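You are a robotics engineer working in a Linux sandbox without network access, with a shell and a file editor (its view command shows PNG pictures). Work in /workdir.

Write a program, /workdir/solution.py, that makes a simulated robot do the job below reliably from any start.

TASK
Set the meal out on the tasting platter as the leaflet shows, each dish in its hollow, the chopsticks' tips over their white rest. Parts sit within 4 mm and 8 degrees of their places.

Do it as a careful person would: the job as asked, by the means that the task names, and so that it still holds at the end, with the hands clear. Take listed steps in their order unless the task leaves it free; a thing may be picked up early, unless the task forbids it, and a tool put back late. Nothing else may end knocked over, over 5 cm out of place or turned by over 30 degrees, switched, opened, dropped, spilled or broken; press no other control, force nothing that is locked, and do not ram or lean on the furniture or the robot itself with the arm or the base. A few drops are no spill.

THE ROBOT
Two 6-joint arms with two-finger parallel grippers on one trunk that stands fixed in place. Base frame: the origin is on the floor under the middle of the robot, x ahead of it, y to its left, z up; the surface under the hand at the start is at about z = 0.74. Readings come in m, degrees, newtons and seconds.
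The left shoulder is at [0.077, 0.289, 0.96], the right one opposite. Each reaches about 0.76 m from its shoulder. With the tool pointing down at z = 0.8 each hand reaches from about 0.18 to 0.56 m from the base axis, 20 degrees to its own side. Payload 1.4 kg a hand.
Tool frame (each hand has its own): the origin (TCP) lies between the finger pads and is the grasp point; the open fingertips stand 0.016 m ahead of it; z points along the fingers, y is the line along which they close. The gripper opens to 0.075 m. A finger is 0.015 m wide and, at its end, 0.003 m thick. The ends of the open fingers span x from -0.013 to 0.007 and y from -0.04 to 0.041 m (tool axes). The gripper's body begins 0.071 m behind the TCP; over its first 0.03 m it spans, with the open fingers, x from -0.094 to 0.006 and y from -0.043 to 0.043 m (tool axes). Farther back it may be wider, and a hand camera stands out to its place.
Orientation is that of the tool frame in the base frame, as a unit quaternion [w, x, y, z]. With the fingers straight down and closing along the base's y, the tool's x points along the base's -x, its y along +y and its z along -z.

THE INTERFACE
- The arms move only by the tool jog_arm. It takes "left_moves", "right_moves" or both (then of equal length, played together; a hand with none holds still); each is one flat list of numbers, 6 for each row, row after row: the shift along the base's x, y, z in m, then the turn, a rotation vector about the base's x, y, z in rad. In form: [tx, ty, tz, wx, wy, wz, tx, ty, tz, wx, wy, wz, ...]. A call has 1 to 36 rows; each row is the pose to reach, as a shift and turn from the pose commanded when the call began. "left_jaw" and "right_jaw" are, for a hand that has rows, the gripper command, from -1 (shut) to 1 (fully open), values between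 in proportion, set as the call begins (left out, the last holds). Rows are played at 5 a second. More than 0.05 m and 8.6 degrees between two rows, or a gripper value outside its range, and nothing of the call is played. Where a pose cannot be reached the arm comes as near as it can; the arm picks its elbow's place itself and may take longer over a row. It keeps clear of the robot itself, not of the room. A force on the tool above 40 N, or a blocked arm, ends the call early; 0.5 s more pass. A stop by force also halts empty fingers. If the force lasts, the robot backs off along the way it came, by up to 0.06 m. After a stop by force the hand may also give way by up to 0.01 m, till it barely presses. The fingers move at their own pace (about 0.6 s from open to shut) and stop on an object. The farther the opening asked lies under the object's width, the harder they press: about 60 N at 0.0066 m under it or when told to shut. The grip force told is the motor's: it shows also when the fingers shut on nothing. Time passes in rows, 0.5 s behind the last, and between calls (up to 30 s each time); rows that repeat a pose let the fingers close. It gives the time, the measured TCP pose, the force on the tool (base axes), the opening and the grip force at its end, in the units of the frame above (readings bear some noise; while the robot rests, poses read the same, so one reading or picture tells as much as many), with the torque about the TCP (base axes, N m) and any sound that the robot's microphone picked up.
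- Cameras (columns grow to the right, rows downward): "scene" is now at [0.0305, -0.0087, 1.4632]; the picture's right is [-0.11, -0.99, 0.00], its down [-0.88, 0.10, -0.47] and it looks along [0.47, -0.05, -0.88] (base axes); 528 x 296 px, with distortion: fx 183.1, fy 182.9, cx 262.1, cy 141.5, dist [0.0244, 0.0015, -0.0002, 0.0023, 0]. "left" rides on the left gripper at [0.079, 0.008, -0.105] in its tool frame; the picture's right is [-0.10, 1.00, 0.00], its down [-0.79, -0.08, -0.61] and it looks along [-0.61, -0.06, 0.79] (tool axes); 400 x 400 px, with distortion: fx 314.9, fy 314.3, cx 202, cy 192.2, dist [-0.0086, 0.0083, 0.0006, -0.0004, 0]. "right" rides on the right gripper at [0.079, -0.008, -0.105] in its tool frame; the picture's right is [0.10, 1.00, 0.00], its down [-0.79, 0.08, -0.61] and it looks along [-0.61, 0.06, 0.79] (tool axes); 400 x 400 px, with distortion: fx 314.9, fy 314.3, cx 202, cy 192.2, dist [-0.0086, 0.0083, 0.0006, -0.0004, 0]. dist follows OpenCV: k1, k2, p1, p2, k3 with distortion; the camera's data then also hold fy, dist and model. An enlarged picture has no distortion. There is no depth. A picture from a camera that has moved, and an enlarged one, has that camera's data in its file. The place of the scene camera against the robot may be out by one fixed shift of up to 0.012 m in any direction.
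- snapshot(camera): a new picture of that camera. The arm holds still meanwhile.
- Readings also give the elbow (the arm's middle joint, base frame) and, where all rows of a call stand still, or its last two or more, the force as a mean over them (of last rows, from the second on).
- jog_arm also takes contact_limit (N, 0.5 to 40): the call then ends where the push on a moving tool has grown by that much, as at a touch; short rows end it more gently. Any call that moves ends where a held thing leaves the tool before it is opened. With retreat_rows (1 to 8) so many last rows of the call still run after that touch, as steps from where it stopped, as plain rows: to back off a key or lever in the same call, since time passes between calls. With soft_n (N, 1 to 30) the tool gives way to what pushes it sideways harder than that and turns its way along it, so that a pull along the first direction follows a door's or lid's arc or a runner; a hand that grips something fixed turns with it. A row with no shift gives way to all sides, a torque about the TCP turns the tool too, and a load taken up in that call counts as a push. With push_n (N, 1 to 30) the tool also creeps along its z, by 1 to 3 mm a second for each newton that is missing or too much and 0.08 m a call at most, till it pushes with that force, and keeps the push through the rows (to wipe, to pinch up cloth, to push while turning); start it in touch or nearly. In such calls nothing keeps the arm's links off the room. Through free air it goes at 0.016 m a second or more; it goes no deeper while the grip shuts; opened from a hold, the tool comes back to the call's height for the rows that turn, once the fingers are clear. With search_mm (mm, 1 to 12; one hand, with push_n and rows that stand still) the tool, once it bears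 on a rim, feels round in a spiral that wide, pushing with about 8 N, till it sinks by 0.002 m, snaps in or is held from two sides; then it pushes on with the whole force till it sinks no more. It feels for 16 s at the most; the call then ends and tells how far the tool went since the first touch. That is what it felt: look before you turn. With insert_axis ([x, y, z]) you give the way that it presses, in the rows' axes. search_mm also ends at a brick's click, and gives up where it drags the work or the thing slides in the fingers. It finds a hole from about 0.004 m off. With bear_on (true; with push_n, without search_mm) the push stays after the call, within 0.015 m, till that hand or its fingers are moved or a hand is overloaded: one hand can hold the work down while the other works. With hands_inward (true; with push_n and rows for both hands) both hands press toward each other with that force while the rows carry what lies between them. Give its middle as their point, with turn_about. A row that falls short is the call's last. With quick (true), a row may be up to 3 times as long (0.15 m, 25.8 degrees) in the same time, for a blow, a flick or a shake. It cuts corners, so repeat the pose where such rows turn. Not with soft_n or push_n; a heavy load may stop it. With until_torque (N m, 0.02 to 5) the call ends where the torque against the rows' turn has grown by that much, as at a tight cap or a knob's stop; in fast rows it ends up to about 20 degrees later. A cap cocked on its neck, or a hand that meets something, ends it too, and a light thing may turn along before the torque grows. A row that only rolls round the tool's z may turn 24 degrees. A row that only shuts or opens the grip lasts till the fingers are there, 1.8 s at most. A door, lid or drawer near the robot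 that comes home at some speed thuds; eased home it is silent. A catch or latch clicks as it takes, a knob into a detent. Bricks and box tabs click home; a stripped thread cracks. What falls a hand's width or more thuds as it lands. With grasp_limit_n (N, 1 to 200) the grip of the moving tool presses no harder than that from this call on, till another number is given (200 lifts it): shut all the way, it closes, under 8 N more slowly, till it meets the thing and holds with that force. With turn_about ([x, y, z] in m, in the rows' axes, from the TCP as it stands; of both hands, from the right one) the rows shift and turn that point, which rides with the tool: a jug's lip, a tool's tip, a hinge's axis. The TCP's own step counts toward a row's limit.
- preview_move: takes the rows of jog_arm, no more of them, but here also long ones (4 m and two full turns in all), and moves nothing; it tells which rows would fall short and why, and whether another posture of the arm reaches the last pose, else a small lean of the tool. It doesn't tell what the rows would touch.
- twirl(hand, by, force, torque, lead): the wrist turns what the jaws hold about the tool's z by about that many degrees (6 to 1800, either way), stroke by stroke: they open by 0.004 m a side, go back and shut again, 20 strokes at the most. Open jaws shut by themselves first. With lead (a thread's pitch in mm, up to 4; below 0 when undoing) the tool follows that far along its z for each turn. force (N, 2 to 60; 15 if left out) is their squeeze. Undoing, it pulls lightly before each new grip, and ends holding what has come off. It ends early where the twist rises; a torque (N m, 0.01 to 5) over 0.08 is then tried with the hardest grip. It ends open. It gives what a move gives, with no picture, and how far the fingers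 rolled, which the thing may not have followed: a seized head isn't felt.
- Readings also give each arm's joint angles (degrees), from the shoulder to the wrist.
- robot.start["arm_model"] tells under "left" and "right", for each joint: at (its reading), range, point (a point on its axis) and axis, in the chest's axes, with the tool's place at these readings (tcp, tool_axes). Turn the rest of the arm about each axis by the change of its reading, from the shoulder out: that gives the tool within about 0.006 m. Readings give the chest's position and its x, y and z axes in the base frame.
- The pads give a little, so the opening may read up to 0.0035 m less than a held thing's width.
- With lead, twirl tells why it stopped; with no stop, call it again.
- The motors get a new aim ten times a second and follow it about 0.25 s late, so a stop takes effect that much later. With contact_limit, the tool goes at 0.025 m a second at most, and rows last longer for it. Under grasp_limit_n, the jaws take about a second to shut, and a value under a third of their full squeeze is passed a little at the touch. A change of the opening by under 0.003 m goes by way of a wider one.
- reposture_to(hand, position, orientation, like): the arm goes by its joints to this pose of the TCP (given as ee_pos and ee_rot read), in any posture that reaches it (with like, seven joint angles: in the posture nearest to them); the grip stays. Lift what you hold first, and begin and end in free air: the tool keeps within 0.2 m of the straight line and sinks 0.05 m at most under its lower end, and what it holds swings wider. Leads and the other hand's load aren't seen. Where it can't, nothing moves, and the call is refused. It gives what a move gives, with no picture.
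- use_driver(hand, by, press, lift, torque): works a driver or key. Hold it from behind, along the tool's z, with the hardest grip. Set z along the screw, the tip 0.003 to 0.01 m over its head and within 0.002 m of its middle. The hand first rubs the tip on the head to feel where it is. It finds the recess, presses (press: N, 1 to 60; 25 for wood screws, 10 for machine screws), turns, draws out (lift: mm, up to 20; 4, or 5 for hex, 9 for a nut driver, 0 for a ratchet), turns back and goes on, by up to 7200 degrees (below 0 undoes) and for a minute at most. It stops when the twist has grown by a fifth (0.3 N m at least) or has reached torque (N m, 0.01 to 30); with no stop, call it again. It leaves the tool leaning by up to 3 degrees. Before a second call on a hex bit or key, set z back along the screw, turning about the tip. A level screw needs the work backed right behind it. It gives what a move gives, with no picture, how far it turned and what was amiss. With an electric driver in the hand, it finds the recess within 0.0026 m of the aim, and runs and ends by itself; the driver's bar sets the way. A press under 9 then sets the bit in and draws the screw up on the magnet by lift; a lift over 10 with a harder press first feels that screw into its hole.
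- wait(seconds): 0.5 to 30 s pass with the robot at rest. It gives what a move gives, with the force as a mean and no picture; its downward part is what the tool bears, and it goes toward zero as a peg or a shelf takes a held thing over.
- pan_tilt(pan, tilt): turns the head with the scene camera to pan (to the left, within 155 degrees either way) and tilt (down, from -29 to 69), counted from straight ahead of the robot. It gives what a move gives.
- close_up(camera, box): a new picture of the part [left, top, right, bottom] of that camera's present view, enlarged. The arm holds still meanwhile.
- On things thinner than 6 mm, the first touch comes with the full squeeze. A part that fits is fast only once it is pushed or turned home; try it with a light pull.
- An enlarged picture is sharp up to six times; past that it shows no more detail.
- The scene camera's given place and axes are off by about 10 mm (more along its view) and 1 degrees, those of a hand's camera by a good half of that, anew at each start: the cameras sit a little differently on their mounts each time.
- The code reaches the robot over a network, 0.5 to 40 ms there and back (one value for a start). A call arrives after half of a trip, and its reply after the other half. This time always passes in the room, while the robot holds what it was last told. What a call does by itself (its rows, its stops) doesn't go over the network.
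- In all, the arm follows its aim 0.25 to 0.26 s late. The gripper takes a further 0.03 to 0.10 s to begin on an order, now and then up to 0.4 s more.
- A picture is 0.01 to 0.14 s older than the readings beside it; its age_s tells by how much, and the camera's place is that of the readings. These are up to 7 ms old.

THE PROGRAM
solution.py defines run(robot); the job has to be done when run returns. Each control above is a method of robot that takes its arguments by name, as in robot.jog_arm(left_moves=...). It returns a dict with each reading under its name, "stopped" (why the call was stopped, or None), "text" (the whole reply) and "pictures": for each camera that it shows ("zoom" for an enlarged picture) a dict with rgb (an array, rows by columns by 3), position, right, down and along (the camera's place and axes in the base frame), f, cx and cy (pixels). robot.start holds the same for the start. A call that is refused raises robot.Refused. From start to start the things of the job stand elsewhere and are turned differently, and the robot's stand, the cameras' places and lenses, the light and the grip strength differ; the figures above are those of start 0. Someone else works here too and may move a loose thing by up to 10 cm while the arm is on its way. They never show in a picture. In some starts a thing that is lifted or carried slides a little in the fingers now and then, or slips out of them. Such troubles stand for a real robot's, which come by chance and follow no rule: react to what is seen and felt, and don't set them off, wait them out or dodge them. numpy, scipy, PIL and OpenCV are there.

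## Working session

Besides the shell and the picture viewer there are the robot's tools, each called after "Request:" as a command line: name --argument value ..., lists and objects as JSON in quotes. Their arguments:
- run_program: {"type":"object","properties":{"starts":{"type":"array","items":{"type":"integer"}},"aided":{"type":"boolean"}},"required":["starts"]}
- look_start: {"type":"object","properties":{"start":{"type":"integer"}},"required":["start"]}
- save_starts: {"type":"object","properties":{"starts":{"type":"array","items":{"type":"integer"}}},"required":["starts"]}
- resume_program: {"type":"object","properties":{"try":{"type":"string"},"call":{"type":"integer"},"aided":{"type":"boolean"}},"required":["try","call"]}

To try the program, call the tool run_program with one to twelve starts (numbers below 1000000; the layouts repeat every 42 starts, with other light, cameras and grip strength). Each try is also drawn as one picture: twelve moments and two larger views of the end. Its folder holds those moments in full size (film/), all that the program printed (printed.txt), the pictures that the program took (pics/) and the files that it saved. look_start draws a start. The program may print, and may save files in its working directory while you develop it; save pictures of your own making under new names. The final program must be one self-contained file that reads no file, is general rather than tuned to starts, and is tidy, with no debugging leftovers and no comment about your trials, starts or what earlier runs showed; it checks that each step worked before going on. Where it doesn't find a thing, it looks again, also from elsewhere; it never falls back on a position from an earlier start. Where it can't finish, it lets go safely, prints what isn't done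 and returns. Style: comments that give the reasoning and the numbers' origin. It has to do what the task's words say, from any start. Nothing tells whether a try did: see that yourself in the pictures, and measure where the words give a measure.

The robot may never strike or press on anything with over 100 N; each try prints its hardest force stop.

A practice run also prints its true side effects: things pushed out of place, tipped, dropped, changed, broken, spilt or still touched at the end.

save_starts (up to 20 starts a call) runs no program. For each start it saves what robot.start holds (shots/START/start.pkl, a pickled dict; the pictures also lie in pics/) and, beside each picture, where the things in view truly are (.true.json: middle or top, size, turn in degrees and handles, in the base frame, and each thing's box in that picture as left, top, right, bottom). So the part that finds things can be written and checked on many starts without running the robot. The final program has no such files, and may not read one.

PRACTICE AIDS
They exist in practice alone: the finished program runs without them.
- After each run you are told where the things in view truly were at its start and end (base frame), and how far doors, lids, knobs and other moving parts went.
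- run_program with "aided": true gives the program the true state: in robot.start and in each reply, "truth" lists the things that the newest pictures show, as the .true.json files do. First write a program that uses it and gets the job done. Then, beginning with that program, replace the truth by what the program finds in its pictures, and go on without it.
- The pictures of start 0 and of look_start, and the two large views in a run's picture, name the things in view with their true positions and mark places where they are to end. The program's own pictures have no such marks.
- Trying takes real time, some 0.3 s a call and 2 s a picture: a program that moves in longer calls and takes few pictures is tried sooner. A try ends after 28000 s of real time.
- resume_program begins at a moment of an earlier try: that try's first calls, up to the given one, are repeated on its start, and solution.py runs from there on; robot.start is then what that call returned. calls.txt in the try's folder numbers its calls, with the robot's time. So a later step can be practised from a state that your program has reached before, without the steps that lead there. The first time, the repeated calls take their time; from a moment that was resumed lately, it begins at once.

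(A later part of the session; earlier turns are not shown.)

```bash
cd /workdir && cat src/10_geometry.py src/20_picture.py src/30_platter.py
```

```text
from contextlib import suppress
from itertools import product

import cv2
import numpy as np
from scipy.spatial.transform import Rotation

MM = 1e-3
DEG = np.pi / 180
TABLE = 0.74                              # height of the table top
SIDE = {"left": 1.0, "right": -1.0}


class Trouble(Exception):
    """A step did not work out; the caller looks again and tries anew."""


# ---------------------------------------------------------------- poses
# A pose is a 4 x 4 matrix. Leading axes of an array hold many poses at once.

def shift(x=0.0, y=0.0, z=0.0):
    x, y, z = np.broadcast_arrays(x, y, z)
    T = np.tile(np.eye(4), x.shape + (1, 1))
    T[..., 0, 3], T[..., 1, 3], T[..., 2, 3] = x, y, z
    return T


def turn(axis, angle):
    i, j = {"x": (1, 2), "y": (2, 0), "z": (0, 1)}[axis]
    T = np.tile(np.eye(4), np.shape(angle) + (1, 1))
    T[..., i, i] = T[..., j, j] = np.cos(angle)
    T[..., j, i] = np.sin(angle)
    T[..., i, j] = -np.sin(angle)
    return T


def twist(v):
    """The pose with the shift v[:3] and the rotation vector v[3:]."""
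    v = np.asarray(v, float)
    T = shift(v[..., 0], v[..., 1], v[..., 2])
    T[..., :3, :3] = Rotation.from_rotvec(v[..., 3:]).as_matrix()
    return T


def untwist(T):
    return np.concatenate([T[..., :3, 3], Rotation.from_matrix(T[..., :3, :3]).as_rotvec()], -1)


def inv(T):
    return np.linalg.inv(T)


def apply(T, points):
    return points @ np.swapaxes(T[..., :3, :3], -1, -2) + T[..., None, :3, 3]


def unit(v):
    return v / (np.linalg.norm(v, axis=-1, keepdims=True) + 1e-12)


def wrap(angle, period=2 * np.pi):
    return (angle + period / 2) % period - period / 2


def yaw_of(T):
    return np.arctan2(T[..., 1, 0], T[..., 0, 0])


def tilt_of(T):
    return np.arccos(np.clip(T[..., 2, 2], -1, 1))


def upright(x, y, z, yaw=0.0):
    return shift(x, y, z) @ turn("z", yaw)


def raised(pose, height):
    return shift(z=height) @ pose


def pointing(yaw, pitch=0.0, lean=0.0):
    """Tool axes: fingers down, camera looking along yaw. Pitch tips the fingers ahead about the
    closing line, lean tips the closing line itself."""
    return turn("z", yaw) @ turn("x", lean) @ turn("y", np.pi - pitch)


def spread(*sigmas):
    return np.diag(np.square(sigmas))


# ---------------------------------------------------------------- the arms' geometry
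# Link lengths as robot.start["arm_model"] gives them. The six angles are: swing about the
# vertical, shoulder, elbow, wrist pitch, wrist yaw and roll.

UPPER_ARM, FOREARM, WRIST, HAND, TCP_OFFSET = 0.264, 0.2523, 0.074, 0.1665, 0.044
ELBOW_CRANK = 13.76 * DEG                 # the elbow's reading with the arm straight


def shoulder(side):
    return np.array([0.06, 0.3 * SIDE[side], 0.96])


def forward(side, q):
    q = np.moveaxis(q, -1, 0)
    return (shift(*shoulder(side)) @ turn("z", q[0]) @ shift(x=0.02)
            @ turn("y", q[1]) @ shift(z=UPPER_ARM)
            @ turn("y", q[2] - ELBOW_CRANK) @ shift(z=FOREARM)
            @ turn("y", q[3] + ELBOW_CRANK) @ shift(z=WRIST)
            @ turn("x", q[4]) @ turn("z", q[5]) @ shift(TCP_OFFSET, 0, HAND))


def inverse(side, T, least_bend=0.0):
    """Joint angles for a tool pose. Out of reach, the arm points that way with the elbow's least bend."""
    w = T[..., :3, 3] - HAND * T[..., :3, 2] - TCP_OFFSET * T[..., :3, 0] - shoulder(side)
    swing = np.arctan2(w[..., 1], w[..., 0])
    M = turn("z", -swing) @ T
    slope = np.arctan2(M[..., 0, 2], M[..., 2, 2]) % (2 * np.pi)
    M = turn("y", -slope) @ M
    wag = np.arctan2(-M[..., 1, 2], M[..., 2, 2])
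    roll = yaw_of(turn("x", -wag) @ M)
    out = np.hypot(w[..., 0], w[..., 1]) - 0.02 - WRIST * np.sin(slope)
    up = w[..., 2] - WRIST * np.cos(slope)
    bend = np.arccos(np.clip((out ** 2 + up ** 2 - UPPER_ARM ** 2 - FOREARM ** 2)
                             / (2 * UPPER_ARM * FOREARM), -1, np.cos(least_bend)))
    lift = np.arctan2(out, up) - np.arctan2(FOREARM * np.sin(bend), UPPER_ARM + FOREARM * np.cos(bend))
    elbow = bend + ELBOW_CRANK
    return np.stack([swing, lift, elbow, slope - lift - elbow, wag, roll], -1)


# The joints' ranges, less about a degree and a half for the command's lead. The elbow keeps 15
# degrees from straight: that costs 4 mm of reach, and nearer to straight the joints' friction alone
# would read as 40 N on the tool.
JOINT_LOW = np.array([-120, -60, 29, -86, -86, -116]) * DEG
JOINT_HIGH = np.array([120, 116, 165, 86, 86, 116]) * DEG


def joint_margin(q):
    return np.minimum(q - JOINT_LOW, JOINT_HIGH - q).min(-1)


def camera_mount(side):
    """The hand camera's axes (right, down, along) and place in the tool frame, as the task says."""
    s = SIDE[side]
    T = shift(0.079, 0.008 * s, -0.105)
    axes = [[-0.0975 * s, 0.9952, 0.0], [-0.7877, -0.0766 * s, -0.6113], [-0.6083, -0.0602 * s, 0.7914]]
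    T[:3, :3] = Rotation.from_matrix(np.transpose(axes)).as_matrix()
    return T


def arc(side, start, end, inward=0.0, n=30):
    """Tool poses on a way round the shoulder. Distance, bearing, height, yaw, lean and pitch all
    change evenly, so the way stays in reach and what the hand holds stays level."""
    ends = []
    for T in (start, end):
        x, y, z = T[:3, 3] - shoulder(side)
        bearing = np.arctan2(y, x)
        yaw, lean, pitch = Rotation.from_matrix((T @ turn("y", np.pi))[:3, :3]).as_euler("ZXY")
        ends.append((bearing, np.hypot(x, y), z, wrap(yaw - bearing), -pitch, lean))
    bearing, distance, z, yaw, pitch, lean = np.linspace(*ends, n).T
    distance -= inward * np.sin(np.linspace(0, np.pi, n))
    return shift(*shoulder(side)) @ turn("z", bearing) @ shift(distance, 0, z) @ pointing(yaw, pitch, lean)


def bearing_of(side, point):
    return np.arctan2(*(point[..., :2] - shoulder(side)[:2]).T[::-1])


def viewing(side, point, distance, axes):
    """The tool pose with these axes from which the hand camera looks at a point."""
    return shift(*point) @ axes @ shift(*-(camera_mount(side) @ (0, 0, distance, 1))[:3])


# ---------------------------------------------------------------- pictures

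class Picture:
    """A picture with the true pose of its camera (as far as known) and with its colour cast removed."""

    def __init__(self, data, pose, gains):
        self.pose = pose
        self.focal = np.array([data["f"], data.get("fy", data["f"])])
        self.centre = np.array([data["cx"], data["cy"]])
        self.distortion = np.array(data.get("dist", np.zeros(5)), float)
        self.raw = data["rgb"].astype(np.float32)
        self.size = np.array(self.raw.shape[1::-1])
        self.hidden = np.zeros(self.raw.shape[:2], np.uint8)
        self.balance(gains)

    def balance(self, gains):
        """Channels: log brightness, warmth (red over blue) and greenness. The last two are the
        same in light and shade; the 20 added to the sum keeps them calm in the dark."""
        r, g, b = np.moveaxis(cv2.GaussianBlur(np.float32(self.raw * gains), (0, 0), 0.8), -1, 0)
        total = r + g + b + 20
        self.colour = np.dstack([np.log(total), (r - b) / total, (2 * g - r - b) / total])

    @property
    def eye(self):
        return self.pose[:3, 3]

    def depth(self, points):
        return (points - self.eye) @ self.pose[:3, 2]

    def project(self, points):
        d = (points - self.eye) @ self.pose[:3, :3]
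        x, y = np.moveaxis(d[..., :2] / np.maximum(d[..., 2:], 0.005), -1, 0)
        k1, k2, p1, p2, k3 = self.distortion
        r = np.minimum(x * x + y * y, 3.0)
        radial = 1 + r * (k1 + r * (k2 + r * k3))
        bent = np.stack([x * radial + 2 * p1 * x * y + p2 * (r + 2 * x * x),
                         y * radial + p1 * (r + 2 * y * y) + 2 * p2 * x * y], -1)
        return bent * self.focal + self.centre

    def on_plane(self, pixels, z):
        """Where the rays through these pixels meet the level plane at height z."""
        xy = ((np.asarray(pixels, float) - self.centre) / self.focal).reshape(-1, 1, 2)
        xy = cv2.undistortPoints(xy, np.eye(3), self.distortion)[:, 0]
        rays = np.c_[xy, np.ones(len(xy))] @ self.pose[:3, :3].T
        return self.eye + rays * ((z - self.eye[2]) / np.minimum(rays[:, 2:], -1e-3))

    def inside(self, pixels, border=0):
        return ((pixels >= border) & (pixels <= self.size - 1 - border)).all(-1)

    def outline(self, points):
        """Mask of the convex body with these corners."""
        mask = np.zeros_like(self.hidden)
        points = points[self.depth(points) > 0.01]
        if len(points) > 2:
            corners = np.clip(self.project(points), -4000, 4000)
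            cv2.fillConvexPoly(mask, cv2.convexHull(np.round(corners).astype(np.int32)), 1)
        return mask

    def hide(self, points, border=3):
        """Mark what lies behind a convex body as not to be measured."""
        self.hidden |= cv2.dilate(self.outline(points), np.ones((2 * border + 1,) * 2, np.uint8))


def sample(image, pixels, mode=cv2.INTER_LINEAR):
    pixels = pixels.astype(np.float32)
    return cv2.remap(image, pixels[..., 0], pixels[..., 1], mode, borderMode=cv2.BORDER_REPLICATE)


# ---------------------------------------------------------------- fitting a shape's edges
# A shape tells, for a given eye, points on its visible edges, each with the edge's direction, the
# way out of the shape and a kind. It also scores colour profiles that cross those edges.

STEP = 0.5                                # pixels between the samples of a profile
FLANK = 6                                 # samples that a score needs on each side


class Edges:
    """The edges of a shape at a pose as one picture shows them, and their scores across."""

    def __init__(self, shape, pose, picture, reach):
        self.picture = picture
        local, along, outward, kind = shape.edges(apply(inv(pose), picture.eye[None])[0])
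        points = apply(pose, local)
        pixels = picture.project(points)
        keep = picture.inside(pixels, 3) & (picture.depth(points) > 0.03)
        keep[keep] = picture.hidden[tuple(np.round(pixels[keep, ::-1]).astype(int).T)] == 0
        self.local, self.pixels, self.kind = local[keep], pixels[keep], kind[keep]
        along = picture.project(apply(pose, self.local + MM * along[keep])) - self.pixels
        outward = picture.project(apply(pose, self.local + MM * outward[keep])) - self.pixels
        normals = unit(along[:, ::-1] * [1, -1])
        self.normals = normals * np.where((normals * outward).sum(1) < 0, -1, 1)[:, None]
        n = int(np.ceil(reach / STEP))
        self.offsets = np.arange(-n, n + 1) * STEP
        self.scores = np.zeros((len(self.local), 2 * n + 1))
        if keep.any():
            across = np.arange(-n - FLANK, n + FLANK + 1) * STEP
            line = self.pixels[:, None] + self.normals[:, None] * across[:, None]
            # Averaging along the edge calms grain and speckles.
            aside = self.normals[:, None, ::-1] * [1, -1]
            profiles = np.mean([sample(picture.colour, line + k * aside) for k in (-1.2, 0, 1.2)], 0)
            blocked = (sample(picture.hidden, line, cv2.INTER_NEAREST) > 0) | ~picture.inside(line)
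            self.scores = shape.score(profiles, self.kind) * ~blocked[:, FLANK:-FLANK]
        self.jacobian = np.stack(
            [((picture.project(apply(pose @ twist(1e-5 * e), self.local)) - self.pixels) * self.normals).sum(1)
             for e in np.eye(6)], 1) / 1e-5

    def peaks(self, expected, width):
        """For each point the offset of the best edge near the expected one, and its score."""
        near = np.exp(-0.5 * ((self.offsets - expected[:, None]) / width) ** 2)
        s = self.scores
        is_peak = np.zeros(s.shape, bool)
        is_peak[:, 1:-1] = (s[:, 1:-1] >= s[:, :-2]) & (s[:, 1:-1] > s[:, 2:])
        rated = np.where(is_peak, np.sqrt(np.clip(s, 0, 9)) * near, 0)
        rows = np.arange(len(s))
        j = np.clip(rated.argmax(1), 1, s.shape[1] - 2)
        a, b, c = s[rows, j - 1], s[rows, j], s[rows, j + 1]
        fine = np.clip(0.5 * (a - c) / np.minimum(a - 2 * b + c, -1e-9), -0.5, 0.5)
        return self.offsets[j] + fine * STEP, np.where(is_peak[rows, j], b, 0)


def beside(profiles, k):
    """The profiles' values k samples outward of each place that is scored."""
    return profiles[:, FLANK + k:profiles.shape[1] - FLANK + k]


def rise(profiles, channel):
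    """The step outward in warmth or greenness. Weighted by brightness, the step's blur is centred on
    the edge whatever the background is."""
    light = np.exp(profiles[..., 0])
    weighted = profiles[..., channel] * light
    return (beside(weighted, 2) - beside(weighted, -2)) / beside(light, -4)


class Fit:
    """A shape's pose from the pictures' edges and a prior. The covariances are those of a twist in
    the shape's own frame."""

    PIXEL_NOISE = 1.2                     # well over the scatter, since neighbours err together

    def __init__(self, shape, pictures, pose, covariance, start=None, reaches=(6, 4, 3, 3)):
        prior, self.pose = np.linalg.inv(covariance), pose if start is None else start
        for reach in reaches:
            self.edges = [Edges(shape, self.pose, picture, reach) for picture in pictures]
            J = np.concatenate([e.jacobian for e in self.edges])
            drift = untwist(inv(pose) @ self.pose)
            step = np.zeros(6)
            for width in (reach, reach / 2, reach / 3):
                found, score = np.concatenate([e.peaks(e.jacobian @ step, width) for e in self.edges], 1)
                for _ in range(3):
                    miss = found - J @ step
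                    weight = np.clip(score - 0.5, 0, 1) / (1 + (1.5 * miss / width) ** 2) ** 2
                    self.information = (J.T * weight) @ J / self.PIXEL_NOISE ** 2
                    pull = (J.T * weight) @ found / self.PIXEL_NOISE ** 2
                    step = np.linalg.solve(self.information + prior, pull - prior @ drift)
            self.pose = self.pose @ twist(step)
        self.covariance = np.linalg.inv(self.information + prior)
        self.kind = np.concatenate([e.kind for e in self.edges])
        self.hits = (np.abs(found - J @ step) < 1.2) & (score > 1)
        self.share = self.hits.mean() if len(self.hits) else 0.0


def search(shape, picture, pose, covariance, tries=1500):
    """The pose within the prior's spread whose edges collect the highest score: random trial
    poses, drawn ever closer round the best ones while the scores are blurred less and less."""
    rng = np.random.default_rng(0)
    root = np.linalg.cholesky(covariance)
    edges = Edges(shape, pose, picture, 1)
    if len(edges.local) < 8:
        return pose
    sway = np.percentile(np.linalg.norm(edges.jacobian @ root, axis=1), 80)
    edges = Edges(shape, pose, picture, float(np.clip(3.5 * sway, 4, 60)))
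    J, rows = edges.jacobian @ root, np.arange(len(edges.local))
    best, scale = np.zeros((1, 6)), 1.3
    while True:
        blur = max(0.2 * sway * scale, 1.0)
        evidence = cv2.dilate(np.float32(np.clip(edges.scores, 0, 2)), np.ones((1, 2 * int(blur) + 1)))
        evidence = cv2.GaussianBlur(evidence, (2 * int(3 * blur / STEP) + 1, 1), blur / STEP)
        trial = np.r_[best, best[rng.integers(len(best), size=tries)] + scale * rng.normal(size=(tries, 6))]
        columns = np.clip(np.round((trial @ J.T - edges.offsets[0]) / STEP), 0, evidence.shape[1] - 1)
        merit = evidence[rows, columns.astype(int)].mean(1) - 0.006 * (trial ** 2).sum(1)
        best = trial[np.argsort(-merit)[:30]]
        if sway * scale < 1.5:
            return pose @ twist(root @ best[0])
        scale *= 0.5


# ---------------------------------------------------------------- the platter
# Its frame lies on the table under its middle, x to the right and y to the back as the leaflet's
# view from above has it. The measures were taken from close-ups.

PLATTER_HALF = np.array([0.1843, 0.1245])
PLATTER_TOP, HOLLOW_FLOOR = 0.022, 0.019
BACK_ROW, SUSHI_ROW, REST_ROW = 0.066, -0.0217, -0.0855
SUSHI_X = (np.arange(6) - 2.5) * 0.0538
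# Hollows: middle, then the radius or the half sides.
HOLLOWS = {"lasagne": (-0.1244, BACK_ROW, 0.029, 0.029), "pot": (-0.0477, BACK_ROW, 0.0222),
           "roll": (0.0361, BACK_ROW, 0.0455, 0.0207), "cookie": (0.1327, BACK_ROW, 0.030),
           "rest": (-0.0398, REST_ROW, 0.0089, 0.0267),
           **{f"sushi{i}": (x, SUSHI_ROW, 0.0202) for i, x in enumerate(SUSHI_X)}}
WOODEN_REST_X, WOODEN_REST_TOP = 0.070, 0.041
WOOD = np.array([1.293, 1.046, 0.663])    # its colour where the table is plain grey: warmth 0.2


def box_corners(half_x, half_y, low, high):
    return np.array([(x, y, z) for x in (-half_x, half_x) for y in (-half_y, half_y) for z in (low, high)])


def ring(n):
    a = np.arange(n) * 2 * np.pi / n
    return np.c_[np.cos(a), np.sin(a), np.zeros(n)]


def contour(halves, spacing):
    """Points round a circle (one measure) or a rectangle (two), with their outward normals."""
    if len(halves) == 1:
        normals = ring(int(2 * np.pi * halves[0] / spacing))
        return halves[0] * normals, normals
    points, normals = [], []
    for axis in (0, 1):
        n = max(int(2 * halves[1 - axis] / spacing), 3)
        run = np.outer(np.linspace(-1, 1, n) * (halves[1 - axis] - 2 * MM), np.eye(3)[1 - axis])
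        for normal in (np.eye(3)[axis], -np.eye(3)[axis]):
            points.append(run + halves[axis] * normal)
            normals.append(np.tile(normal, (n, 1)))
    return np.concatenate(points), np.concatenate(normals)


class Platter:
    """Its outline, where wood ends, and the dark line round each hollow."""

    OUTLINE, HOLLOW = 0, 1

    def __init__(self, hollows):
        parts = [contour(PLATTER_HALF, 6 * MM)] + [contour(h[2:], 4 * MM) for h in hollows]
        middles = [(0, 0, 0)] + [(*h[:2], 0) for h in hollows]
        self.points = np.concatenate([p + middle for (p, _), middle in zip(parts, middles)])
        self.normals = np.concatenate([n for _, n in parts])
        self.kind = (np.arange(len(self.points)) >= len(parts[0][0])).astype(int)

    def edges(self, eye):
        # Where the eye sees a wall, the line is at the wall's foot; else it is at the rim.
        toward = ((eye - self.points) * self.normals).sum(1) > 0
        hollow = self.kind == self.HOLLOW
        points = self.points + self.normals * (0.3 * MM * (hollow & toward))[:, None]
        points[:, 2] = np.where(toward == hollow, PLATTER_TOP - 0.5 * MM, np.where(hollow, HOLLOW_FLOOR + 0.5 * MM, 1.5 * MM))
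        return points, np.cross([0, 0, 1], self.normals), self.normals, self.kind

    def score(self, profiles, kind):
        light, warmth = profiles[..., 0], profiles[..., 1]
        wood_within, wood_beyond = beside(warmth, -5) > 0.11, beside(warmth, 5) > 0.11
        valley = (beside(light, -3) + beside(light, 3) - 2 * beside(light, 0)) / 0.03
        ending = -rise(profiles, 1) / 0.04
        return wood_within * np.where(kind[:, None] == self.HOLLOW, valley * wood_beyond, ending)


PLATTER, PLATTER_OUTLINE = Platter(HOLLOWS.values()), Platter([])
WOODEN_REST = box_corners(0.008, 0.026, PLATTER_TOP, WOODEN_REST_TOP) + (WOODEN_REST_X, REST_ROW, 0)
```

```bash
cd /workdir && cat src/40_calibration.py src/50_arm.py src/60_eyes.py
```

```text
# ---------------------------------------------------------------- calibration

class Calibration:
    """One Kalman filter over all that the readings get wrong, fed by every view of the platter.

    It holds the platter's place, the scene camera's error and, for each arm: the error of
    its base, the joints' zero errors, their sag under the arm's weight, their play, a small rest
    that wanders with the posture, and the error of the camera's mount."""

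    WANDER = np.array([0.06, 0.08, 0.1, 0.12, 0.1, 0.1]) * DEG
    # What one view cannot be trusted beyond, however many edges it has.
    VIEW_FLOOR = spread(0.25 * MM, 0.25 * MM, 0.5 * MM, 0.1 * DEG, 0.1 * DEG, 0.06 * DEG)

    def __init__(self):
        blocks = {"platter": (np.zeros(3), [0.05, 0.05, 10 * DEG]),
                  "scene": (np.zeros(6), [0.014] * 3 + [1.2 * DEG] * 3)}
        for side in SIDE:
            blocks[side, "base"] = ([3 * MM, 0, -6 * MM, 0, -1.1 * DEG, 0], [9 * MM, 3 * MM, 3 * MM] + [0.4 * DEG] * 3)
            blocks[side, "zero"] = (np.array([0, 0.6, -0.7, 0, 0, 0]) * DEG,
                                    np.array([0.3, 0.7, 0.7, 2.5, 1.2, 2.5]) * DEG)
            blocks[side, "sag"] = (np.array([0.3, 0.55, 0.75, 0.85]) * DEG, np.array([0.12, 0.3, 0.2, 0.2]) * DEG)
            blocks[side, "play"] = (np.array([0.19, 0.06, 0.04, 0.05, 0.11, 0.06]) * DEG, np.full(6, 0.04 * DEG))
            blocks[side, "wander"] = (np.zeros(6), self.WANDER)
            blocks[side, "mount"] = (np.zeros(6), [0.006] * 3 + [0.5 * DEG] * 3)
        self.x = np.concatenate([mean for mean, _ in blocks.values()])
        self.P = spread(*np.concatenate([sigma for _, sigma in blocks.values()]))
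        ends = np.cumsum([len(mean) for mean, _ in blocks.values()])
        self.at = {name: slice(end - len(blocks[name][0]), end) for name, end in zip(blocks, ends)}

    def part(self, name, x=None):
        return (self.x if x is None else x)[..., self.at[name]]

    def platter(self, x=None):
        px, py, yaw = np.moveaxis(self.part("platter", x), -1, 0)
        return upright(px, py, TABLE, yaw)

    def joint_error(self, side, q, slack, x=None):
        slope = q[..., 1:4].sum(-1)
        # How far upper arm, forearm and hand stand out from the joints that carry them.
        upper, fore = np.sin(q[..., 1]), np.sin(q[..., 1] + q[..., 2] - ELBOW_CRANK)
        hand = np.sin(slope) * np.cos(q[..., 4])
        load = np.stack([upper + 0.6 * fore + 0.18 * hand, fore + 0.3 * hand, hand,
                         np.cos(slope) * np.sin(q[..., 4])], -1)
        error = (self.part((side, "zero"), x) + self.part((side, "wander"), x)
                 - self.part((side, "play"), x) * slack + 0 * q)
        error[..., 1:5] += self.part((side, "sag"), x) * load
        return error

    def base(self, side, x=None):
        return shift(*shoulder(side)) @ twist(self.part((side, "base"), x)) @ shift(*-shoulder(side))

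    def tool(self, side, q, slack, x=None):
        return self.base(side, x) @ forward(side, q + self.joint_error(side, q, slack, x))

    def mount(self, side, x=None):
        return camera_mount(side) @ twist(self.part((side, "mount"), x))

    def joints(self, side, pose, slack=0.0, least_bend=0.0):
        """The readings at which the tool truly has this pose."""
        true = inverse(side, inv(self.base(side)) @ pose, least_bend)
        return true - self.joint_error(side, true - self.joint_error(side, true, slack), slack)

    def jacobian(self, model, x):
        """How the twist of a pose (or a plain vector) that model(x) gives changes with the state."""
        now, near = model(x), model(x + 1e-6 * np.eye(len(x)))
        return (untwist(inv(now) @ near) if now.ndim == 2 else near - now).T / 1e-6

    def doubt(self, model):
        H = self.jacobian(model, self.x)
        return H @ self.P @ H.T + self.VIEW_FLOOR

    def learn_pose(self, model, pose, covariance):
        """Take in a pose that was fitted with doubt(model) as its prior."""
        x = self.x
        for _ in range(3):
            H = self.jacobian(model, x)
            S = H @ self.P @ H.T + self.VIEW_FLOOR
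            gain = self.P @ H.T @ np.linalg.inv(S)
            x = self.x + gain @ (untwist(inv(model(x)) @ pose) + H @ (x - self.x))
        values, vectors = np.linalg.eigh(S - covariance)
        root = gain @ vectors * np.sqrt(np.maximum(values, 0))
        self.x, self.P = x, self.P - root @ root.T

    def learn_values(self, model, values, noise):
        """Take in measured values, unless they lie over five sigma from what is expected."""
        x = self.x
        for _ in range(3):
            H = self.jacobian(model, x)
            weight = np.linalg.inv(H @ self.P @ H.T + noise ** 2 * np.eye(len(values)))
            surprise = values - model(x) + H @ (x - self.x)
            gain = self.P @ H.T @ weight
            x = self.x + gain @ surprise
        if surprise @ weight @ surprise > 25:
            return False
        self.x, self.P = x, self.P - gain @ H @ self.P
        self.P = (self.P + self.P.T) / 2
        return True

    def forget(self, name, keep, sigmas):
        at = self.at[name]
        self.P[at] *= keep
        self.P[:, at] *= keep
        self.P[at, at] += (1 - keep ** 2) * spread(*sigmas)

    def moved(self, side, travel):
        """After some 15 degrees of joint travel, the wandering part is a new one."""
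        keep = np.exp(-travel / (15 * DEG))
        self.x[self.at[side, "wander"]] *= keep
        self.forget((side, "wander"), keep, self.WANDER)

    def loosen_platter(self, sigma):
        """The platter lies loose, so it may have slid since it was last seen."""
        at = self.at["platter"]
        self.P[at, at] += spread(sigma, sigma, sigma / 0.2)

    def put_platter(self, pose, sigma):
        self.x[self.at["platter"]] = pose[0, 3], pose[1, 3], yaw_of(pose)
        self.forget("platter", 0.0, [sigma, sigma, sigma / 0.2])


# ---------------------------------------------------------------- moving an arm

FULL_OPENING = 0.075
FINGERTIP = 0.016                         # ahead of the TCP
# A finger in slices from its tip back: z, its x from and to, and its thickness (from the hand
# camera's pictures).
FINGER = np.array([(16, -6, 5.5, 2.5), (0, -21, 7, 5), (-12, -32, 7, 8), (-52, -64, 8, 25), (-70, -76, 8, 25)]) * MM


def finger_slices(sign, opening, slices):
    return np.array([(x, sign * (opening / 2 + y), z) for z, x0, x1, thick in slices
                     for x in (x0, x1) for y in (0, thick)])


class Arm:
    # Friction holds a joint until the command leads it by this much (from the readings' lag).
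    BAND = np.array([0.26, 0.83, 0.5, 0.36, 0.3, 0.33]) * DEG
    PLAY_WIDTH = np.array([0.2, 0.1, 0.1, 0.1, 0.12, 0.1]) * DEG

    def __init__(self, robot, side, calibration):
        self.robot, self.side, self.cal = robot, side, calibration
        self.read(robot.start)
        self.aim = forward(side, self.q)  # the pose last commanded, from which rows count
        self.band = self.BAND.copy()
        self.droop = np.zeros(6)          # the lead at the middle of the band
        self.calibrated = False
        self.slack = np.zeros(6)          # where each joint is within its play, -1 to 1

    def read(self, reply):
        w, x, y, z = reply[self.side + "_ee_rot"]
        pose = shift(*reply[self.side + "_ee_pos"])
        pose[:3, :3] = Rotation.from_quat([x, y, z, w]).as_matrix()
        self.q = inverse(self.side, pose)
        self.opening = reply[self.side + "_opening"]
        self.reply = reply

    @property
    def pose(self):
        return self.cal.tool(self.side, self.q, self.slack)

    def play(self, aims, **options):
        """Send these rows. If the arm fell short of the last aim, the aim is first led back."""
        gap = untwist(inv(self.aim) @ aims[0])
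        n = int(max(np.linalg.norm(gap[:3]) / 0.045, np.linalg.norm(gap[3:]) / (8 * DEG))) + 1
        aims = np.concatenate([self.aim @ twist(np.outer(np.arange(n) / n, gap)), aims])[1:]
        stopped = None
        for part in np.array_split(aims, int(np.ceil(len(aims) / 36))):
            stopped = stopped or self.send(part, **options)
        return stopped

    def send(self, aims, **options):
        rows = np.c_[aims[:, :3, 3] - self.aim[:3, 3],
                     Rotation.from_matrix(aims[:, :3, :3] @ self.aim[:3, :3].T).as_rotvec()]
        try:
            reply = self.robot.jog_arm(**{self.side + "_moves": rows.ravel().tolist()}, **options)
        except self.robot.Refused as refusal:
            raise Trouble(f"a move was refused: {refusal}")
        self.read(reply)
        self.aim = forward(self.side, self.q) if reply["stopped"] else aims[-1]
        return reply["stopped"]

    def follow(self, path, learn=True, **options):
        """Play a path of joint angles, one a row. Each joint is led by its friction band, so that
        all start together and end on the path; a joint with next to no way to go is left alone."""
        trail = np.array([self.q, *path])
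        steps = np.diff(trail, axis=0)
        busy = np.ptp(trail, axis=0) > 0.1 * DEG
        heading, headings = np.sign(steps.sum(0)) * busy, []
        for step in steps:
            heading = np.where(busy & (np.abs(step) > 0.02 * DEG), np.sign(step), heading)
            headings.append(heading)
        aims = forward(self.side, path + self.droop + self.band * headings)
        stopped = self.play(np.concatenate([aims, aims[-1:]]), **options)
        miss = path[-1] - self.q
        for step in steps:
            self.slack = np.clip(self.slack + (step - miss / len(steps)) / self.PLAY_WIDTH, -1, 1)
        self.cal.moved(self.side, np.linalg.norm(self.q - trail[0]))
        if stopped:
            raise Trouble(f"the {self.side} arm was stopped: {stopped}")
        if learn and np.abs(miss).max() < 2 * DEG:
            miss = np.clip(miss, -0.6 * DEG, 0.6 * DEG) * (np.abs(steps[-4:].sum(0)) > 0.3 * DEG)
            self.droop += 0.35 * miss
            self.band += 0.06 * miss * heading

    def run(self, way, speed, **options):
        """Go along a finely spaced way of joint angles at up to speed (m/s), easing in and out."""
        poses = forward(self.side, way)
        steps = untwist(inv(poses[:-1]) @ poses[1:])
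        # In rows: five a second, and turns of at most 6 degrees, which leaves room for the lead.
        length = np.maximum(np.linalg.norm(steps[:, :3], axis=1) * 5 / speed,
                            np.linalg.norm(steps[:, 3:], axis=1) / min(6 * DEG, 40 * DEG * speed))
        length = np.r_[0, np.cumsum(length + 1e-9)]
        n = int(np.ceil(length[-1])) + (2 if length[-1] > 1.5 else 0)
        pace = np.minimum(np.minimum(np.arange(1, n + 1), np.arange(n, 0, -1)), 2.5)
        marks = np.cumsum(pace) / pace.sum() * length[-1]
        self.follow(np.stack([np.interp(marks, length, joint) for joint in way.T], 1), **options)

    def joints(self, poses):
        """The readings that come nearest to these true poses."""
        q = self.cal.joints(self.side, poses, self.slack, 14 * DEG)
        return np.clip(q, JOINT_LOW - DEG, JOINT_HIGH + DEG)

    def reached(self, poses):
        return self.cal.tool(self.side, self.joints(poses), self.slack)

    def trace(self, poses, speed, **options):
        """Take the tool through these true poses, of which the first is the present one."""
        way = self.joints(poses)
        slack = np.clip(self.slack + (way[-1] - way[-4]) * 3 / self.PLAY_WIDTH, -1, 1)
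        play = self.cal.part((self.side, "play")) * (slack - self.slack)
        s = np.linspace(0, 1, len(way))[:, None]
        self.run(way + (1 - s) * (self.q - way[0]) + s * play, speed, **options)

    def line(self, pose, speed=0.08, **options):
        start, s = self.pose, np.linspace(0, 1, 20)[:, None]
        self.trace(start @ twist(s * untwist(inv(start) @ pose)), speed, **options)

    def miss(self, pose):
        return self.pose[:3, 3] - pose[:3, 3]

    def swing(self, pose, speed=0.18, inward=0.0):
        self.trace(arc(self.side, self.pose, pose, inward), speed)

    def jaw(self, opening, rows=4, **options):
        """Work the fingers. The joints are eased to the middle of their bands, so none slips."""
        command = float(np.clip(2 * opening / FULL_OPENING - 1, -1, 1))
        aim = forward(self.side, self.q + self.droop)
        self.play(np.tile(aim, (rows, 1, 1)), **{self.side + "_jaw": command}, **options)

    def fingers(self):
        """The hand as its own camera sees it, as convex bodies in the tool frame."""
        bodies = [finger_slices(sign, self.opening, part) for sign in (-1, 1) for part in (FINGER[:3], FINGER[2:])]
        return bodies + [box_corners(0.05, 0.07, -0.075, -0.061) - (0.042, 0, 0)]


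# ---------------------------------------------------------------- looking

HEAD_PAN, HEAD_TILT = 0.0, 55.0           # the whole table is in view
# The point of a fingertip that is outermost in the hand camera's picture, from the inner face.
TIP_APEX = np.array([5.4, 1.6, 16.0]) * MM
CELL = 4 * MM
PLAN = np.stack(np.broadcast_arrays(np.arange(0.16, 0.92, CELL)[:, None], np.arange(-0.72, 0.76, CELL), TABLE), -1)


def match(plan, yaws, template, reach):
    """For each yaw and each cell of a plan, how well a template, a function of x and y, fits there."""
    n = int(reach / CELL)
    cells = np.stack(np.meshgrid(*[np.arange(-n, n + 1) * CELL] * 2, indexing="ij"), -1)
    kernels = [np.float32(template(*np.moveaxis(cells @ T[:2, :2], -1, 0))) for T in turn("z", yaws)]
    return np.array([cv2.filter2D(np.float32(plan), -1, kernel / kernel[kernel > 0].sum(), borderType=cv2.BORDER_CONSTANT)
                     for kernel in kernels])


def best_match(plan, yaws, template, reach=0.25):
    matches = match(plan, yaws, template, reach)
    k, i, j = np.unravel_index(matches.argmax(), matches.shape)
    return upright(*PLAN[i, j], yaws[k])


def patch(half_x, half_y=None, band=0.02, against=1.0):
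    """The template of a rectangle or a disc that has none of its colour in a band round it."""
    def template(x, y):
        outside = np.maximum(np.abs(x) - half_x, np.abs(y) - half_y) if half_y else np.hypot(x, y) - half_x
        inside = np.clip(0.5 - outside / CELL, 0, 1)
        return inside - against * (outside > CELL) * (outside < CELL + band)
    return template


def covers(pose, halves, points):
    """Whether a rectangle at this pose lies under or over these points."""
    return (np.abs((points[..., :2] - pose[:2, 3]) @ turn("z", yaw_of(pose))[:2, :2]) < halves).all(-1)


class Eyes:
    """Takes pictures, gives them their true poses, and feeds the calibration."""

    def __init__(self, robot, calibration, arms):
        self.robot, self.cal, self.arms = robot, calibration, arms
        self.gains = {name: np.ones(3) for name in ("scene", *SIDE)}
        self.head = None                  # the scene camera's pose and lens as they are read

    def camera(self, name, x=None):
        if name == "scene":
            return self.head.pose @ twist(self.cal.part("scene", x))
        arm = self.arms[name]
        return self.cal.tool(name, arm.q, arm.slack, x) @ self.cal.mount(name, x)

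    def aim_head(self):
        self.robot.pan_tilt(pan=HEAD_PAN, tilt=HEAD_TILT)
        data = self.robot.snapshot(camera="scene")["pictures"]["scene"]
        pose = shift(*data["position"])
        pose[:3, :3] = Rotation.from_matrix(np.c_[data["right"], data["down"], data["along"]]).as_matrix()
        self.head = Picture(data, pose, np.ones(3))
        self.balance_on_table(self.head)

    def white_balance(self, name, picture, spots, colour, rank):
        """The spot with this rank in warmth (0 to 1), and all that are like it, have that colour."""
        pixels = picture.project(spots)
        pixels = pixels[picture.inside(pixels)]
        pixels = pixels[sample(picture.hidden, pixels[None], cv2.INTER_NEAREST)[0] == 0]
        seen = sample(picture.raw, pixels[None])[0]
        seen = seen / (seen.mean(1, keepdims=True) + 1)
        warmth = (seen[:, 0] - seen[:, 2]) / 3
        gains = colour / np.median(seen[np.abs(warmth - np.quantile(warmth, rank)) < 0.03], 0)
        self.gains[name] = gains / gains.mean()
        picture.balance(self.gains[name])

    def balance_on_table(self, picture):
        """Platter and trays cover up to half of the table; its grey is the coolest colour there."""
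        spots = np.array([(x, y, TABLE) for x in np.arange(0.26, 0.8, 0.015) for y in np.arange(-0.52, 0.52, 0.015)])
        self.white_balance("scene", picture, spots, np.ones(3), 0.25)

    def balance_on_wood(self, picture):
        spots = np.array([(x, y, PLATTER_TOP) for x in np.arange(-0.15, 0.16, 0.01) for y in np.arange(-0.1, 0.11, 0.01)])
        self.white_balance(picture.name, picture, apply(self.cal.platter(), spots), WOOD, 0.5)

    def take(self, name, box=None):
        if box is None:
            data = self.robot.snapshot(camera=name)["pictures"][name]
        else:
            data = self.robot.close_up(camera=name, box=[int(v) for v in box])["pictures"]["zoom"]
        picture = Picture(data, self.camera(name), self.gains[name])
        picture.name = name
        if name != "scene":
            for body in self.arms[name].fingers():
                picture.hide(apply(self.arms[name].pose, body))
        return picture

    def zoom(self, points):
        """A close-up from the scene camera that holds all these points."""
        self.head.pose, read = self.camera("scene"), self.head.pose
        pixels = self.head.project(points)
        self.head.pose = read
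        low, high = np.floor(pixels.min(0)), np.ceil(pixels.max(0))
        return self.take("scene", [*np.clip(low, 0, self.head.size - 12), *np.clip(high, 12, self.head.size)])

    def panorama(self):
        """The whole table, sharper than one picture shows it: six close-ups pieced together, each
        brought to the overview's exposure."""
        overview, focal = self.take("scene"), 620.0
        corners = apply(inv(overview.pose), np.array([(x, y, TABLE) for x in (0.16, 0.95) for y in (-0.72, 0.72)]))
        corners = focal * corners[:, :2] / corners[:, 2:]
        low, high = corners.min(0), corners.max(0)
        rays = np.stack(np.broadcast_arrays(*np.meshgrid(*map(np.arange, low, high)), focal), -1) / focal
        points = apply(overview.pose, rays)
        coarse = sample(overview.raw, overview.project(points))
        rgb = coarse.copy()
        for xs in ((0.42, 0.8), (0.17, 0.47)):
            for ys in ((0.62, 0.1), (-0.1, -0.66), (0.27, -0.27)):
                part = self.zoom(np.array([(x, y, z) for x in xs for y in ys for z in (TABLE, TABLE + 0.04)]))
                pixels = part.project(points)
                inside = part.inside(pixels, 2)
                fine = sample(part.raw, pixels)[inside]
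                rgb[inside] = fine * np.median(coarse[inside] / (fine + 1))
        picture = Picture({"rgb": rgb, "f": focal, "cx": -low[0], "cy": -low[1]}, overview.pose, self.gains["scene"])
        picture.name = "scene"
        return picture

    def fit_platter(self, picture, things=(), hunt=False):
        """Fit the platter where the things (their corners) don't hide it, and learn from that."""
        def seen(x):
            return inv(self.camera(picture.name, x)) @ self.cal.platter(x)
        pose, hidden = picture.pose @ seen(self.cal.x), picture.hidden.copy()
        for corners in (apply(pose, WOODEN_REST), *things):
            picture.hide(corners)
        doubt, starts = self.cal.doubt(seen), [pose]
        if hunt:
            rough = Fit(PLATTER_OUTLINE, [picture], pose, doubt, reaches=(40, 20, 10, 5))
            starts += [search(PLATTER, picture, pose, doubt), rough.pose,
                       search(PLATTER, picture, rough.pose, 4 * rough.covariance)]
        fit = max((Fit(PLATTER, [picture], pose, doubt, start=start) for start in starts), key=lambda f: f.share)
        fit.good = (fit.hits[fit.kind == Platter.HOLLOW].sum() >= 12 and fit.share > 0.6
                    or fit.hits.sum() >= (100 if hunt else 25) and fit.share > 0.75)
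        if fit.good:
            self.cal.learn_pose(seen, inv(picture.pose) @ fit.pose, fit.covariance)
        picture.pose, picture.hidden = self.camera(picture.name), hidden
        return fit

    def platter_close_up(self, pose):
        return self.zoom(apply(pose, box_corners(0.21, 0.15, 0, PLATTER_TOP + 0.02)))

    def find_platter(self):
        """The largest patch of wood in the overview; its hollows tell which way round it lies."""
        overview = self.take("scene")
        warmth = sample(overview.colour, overview.project(PLAN + (0, 0, PLATTER_TOP)))[..., 1]
        pose = best_match(np.clip((warmth - 0.07) / 0.12, 0, 1), np.arange(-180, 0, 3) * DEG, patch(*PLATTER_HALF))
        picture = self.platter_close_up(pose)
        doubt = spread(15 * MM, 15 * MM, 15 * MM, 1.5 * DEG, 1.5 * DEG, 3 * DEG)
        pose = Fit(PLATTER_OUTLINE, [picture], pose, doubt, reaches=(25, 15, 8, 4)).pose
        fit = max((Fit(PLATTER, [picture], way, doubt) for way in (pose, pose @ turn("z", np.pi))),
                  key=lambda f: f.share)
        self.cal.put_platter(fit.pose, 0.03)
        return picture

    def fit_fingertips(self, picture):
        """Seen against the platter, the two black fingertips fix the camera's place on the hand."""
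        side = picture.name
        tips = np.array([TIP_APEX * (1, sign, 1) + (0, sign * self.arms[side].opening / 2, 0) for sign in (-1, 1)])

        def rays(x):
            d = apply(inv(self.cal.mount(side, x)), tips)
            return (d[..., :2] / d[..., 2:]).reshape(*d.shape[:-2], 4)

        red = cv2.GaussianBlur(picture.raw[..., 0], (0, 0), 0.6)
        found = []
        for u, v in np.round(rays(self.cal.x).reshape(2, 2) * picture.focal + picture.centre).astype(int):
            left, top = max(u - 50, 0), max(v - 50, 0)
            patch = red[top:v + 70, left:u + 50]
            dark = patch < np.percentile(patch, (5, 65)) @ (0.62, 0.38)
            # The opening rubs out the hollows' dark lines; the tip's last pixels are grown back.
            core = cv2.morphologyEx(np.uint8(dark), cv2.MORPH_OPEN, cv2.getStructuringElement(cv2.MORPH_ELLIPSE, (5, 5)))
            _, labels, stats, _ = cv2.connectedComponentsWithStats(core)
            if len(stats) < 2:
                return False
            finger = cv2.dilate(np.uint8(labels == 1 + stats[1:, cv2.CC_STAT_AREA].argmax()), np.ones((3, 3)))
            rows, columns = np.nonzero(finger & dark)
            end = rows <= rows.min() + 2
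            if rows.min() == 0 or np.ptp(columns[end]) > 9 or np.ptp(columns[rows <= rows.min() + 10]) > 22:
                return False
            found.append((left + columns[end].mean(), top + rows.min() - 0.8))
        found = ((np.array(found) - picture.centre) / picture.focal).ravel()
        return self.cal.learn_values(rays, found, 0.7 / picture.focal[0])
```

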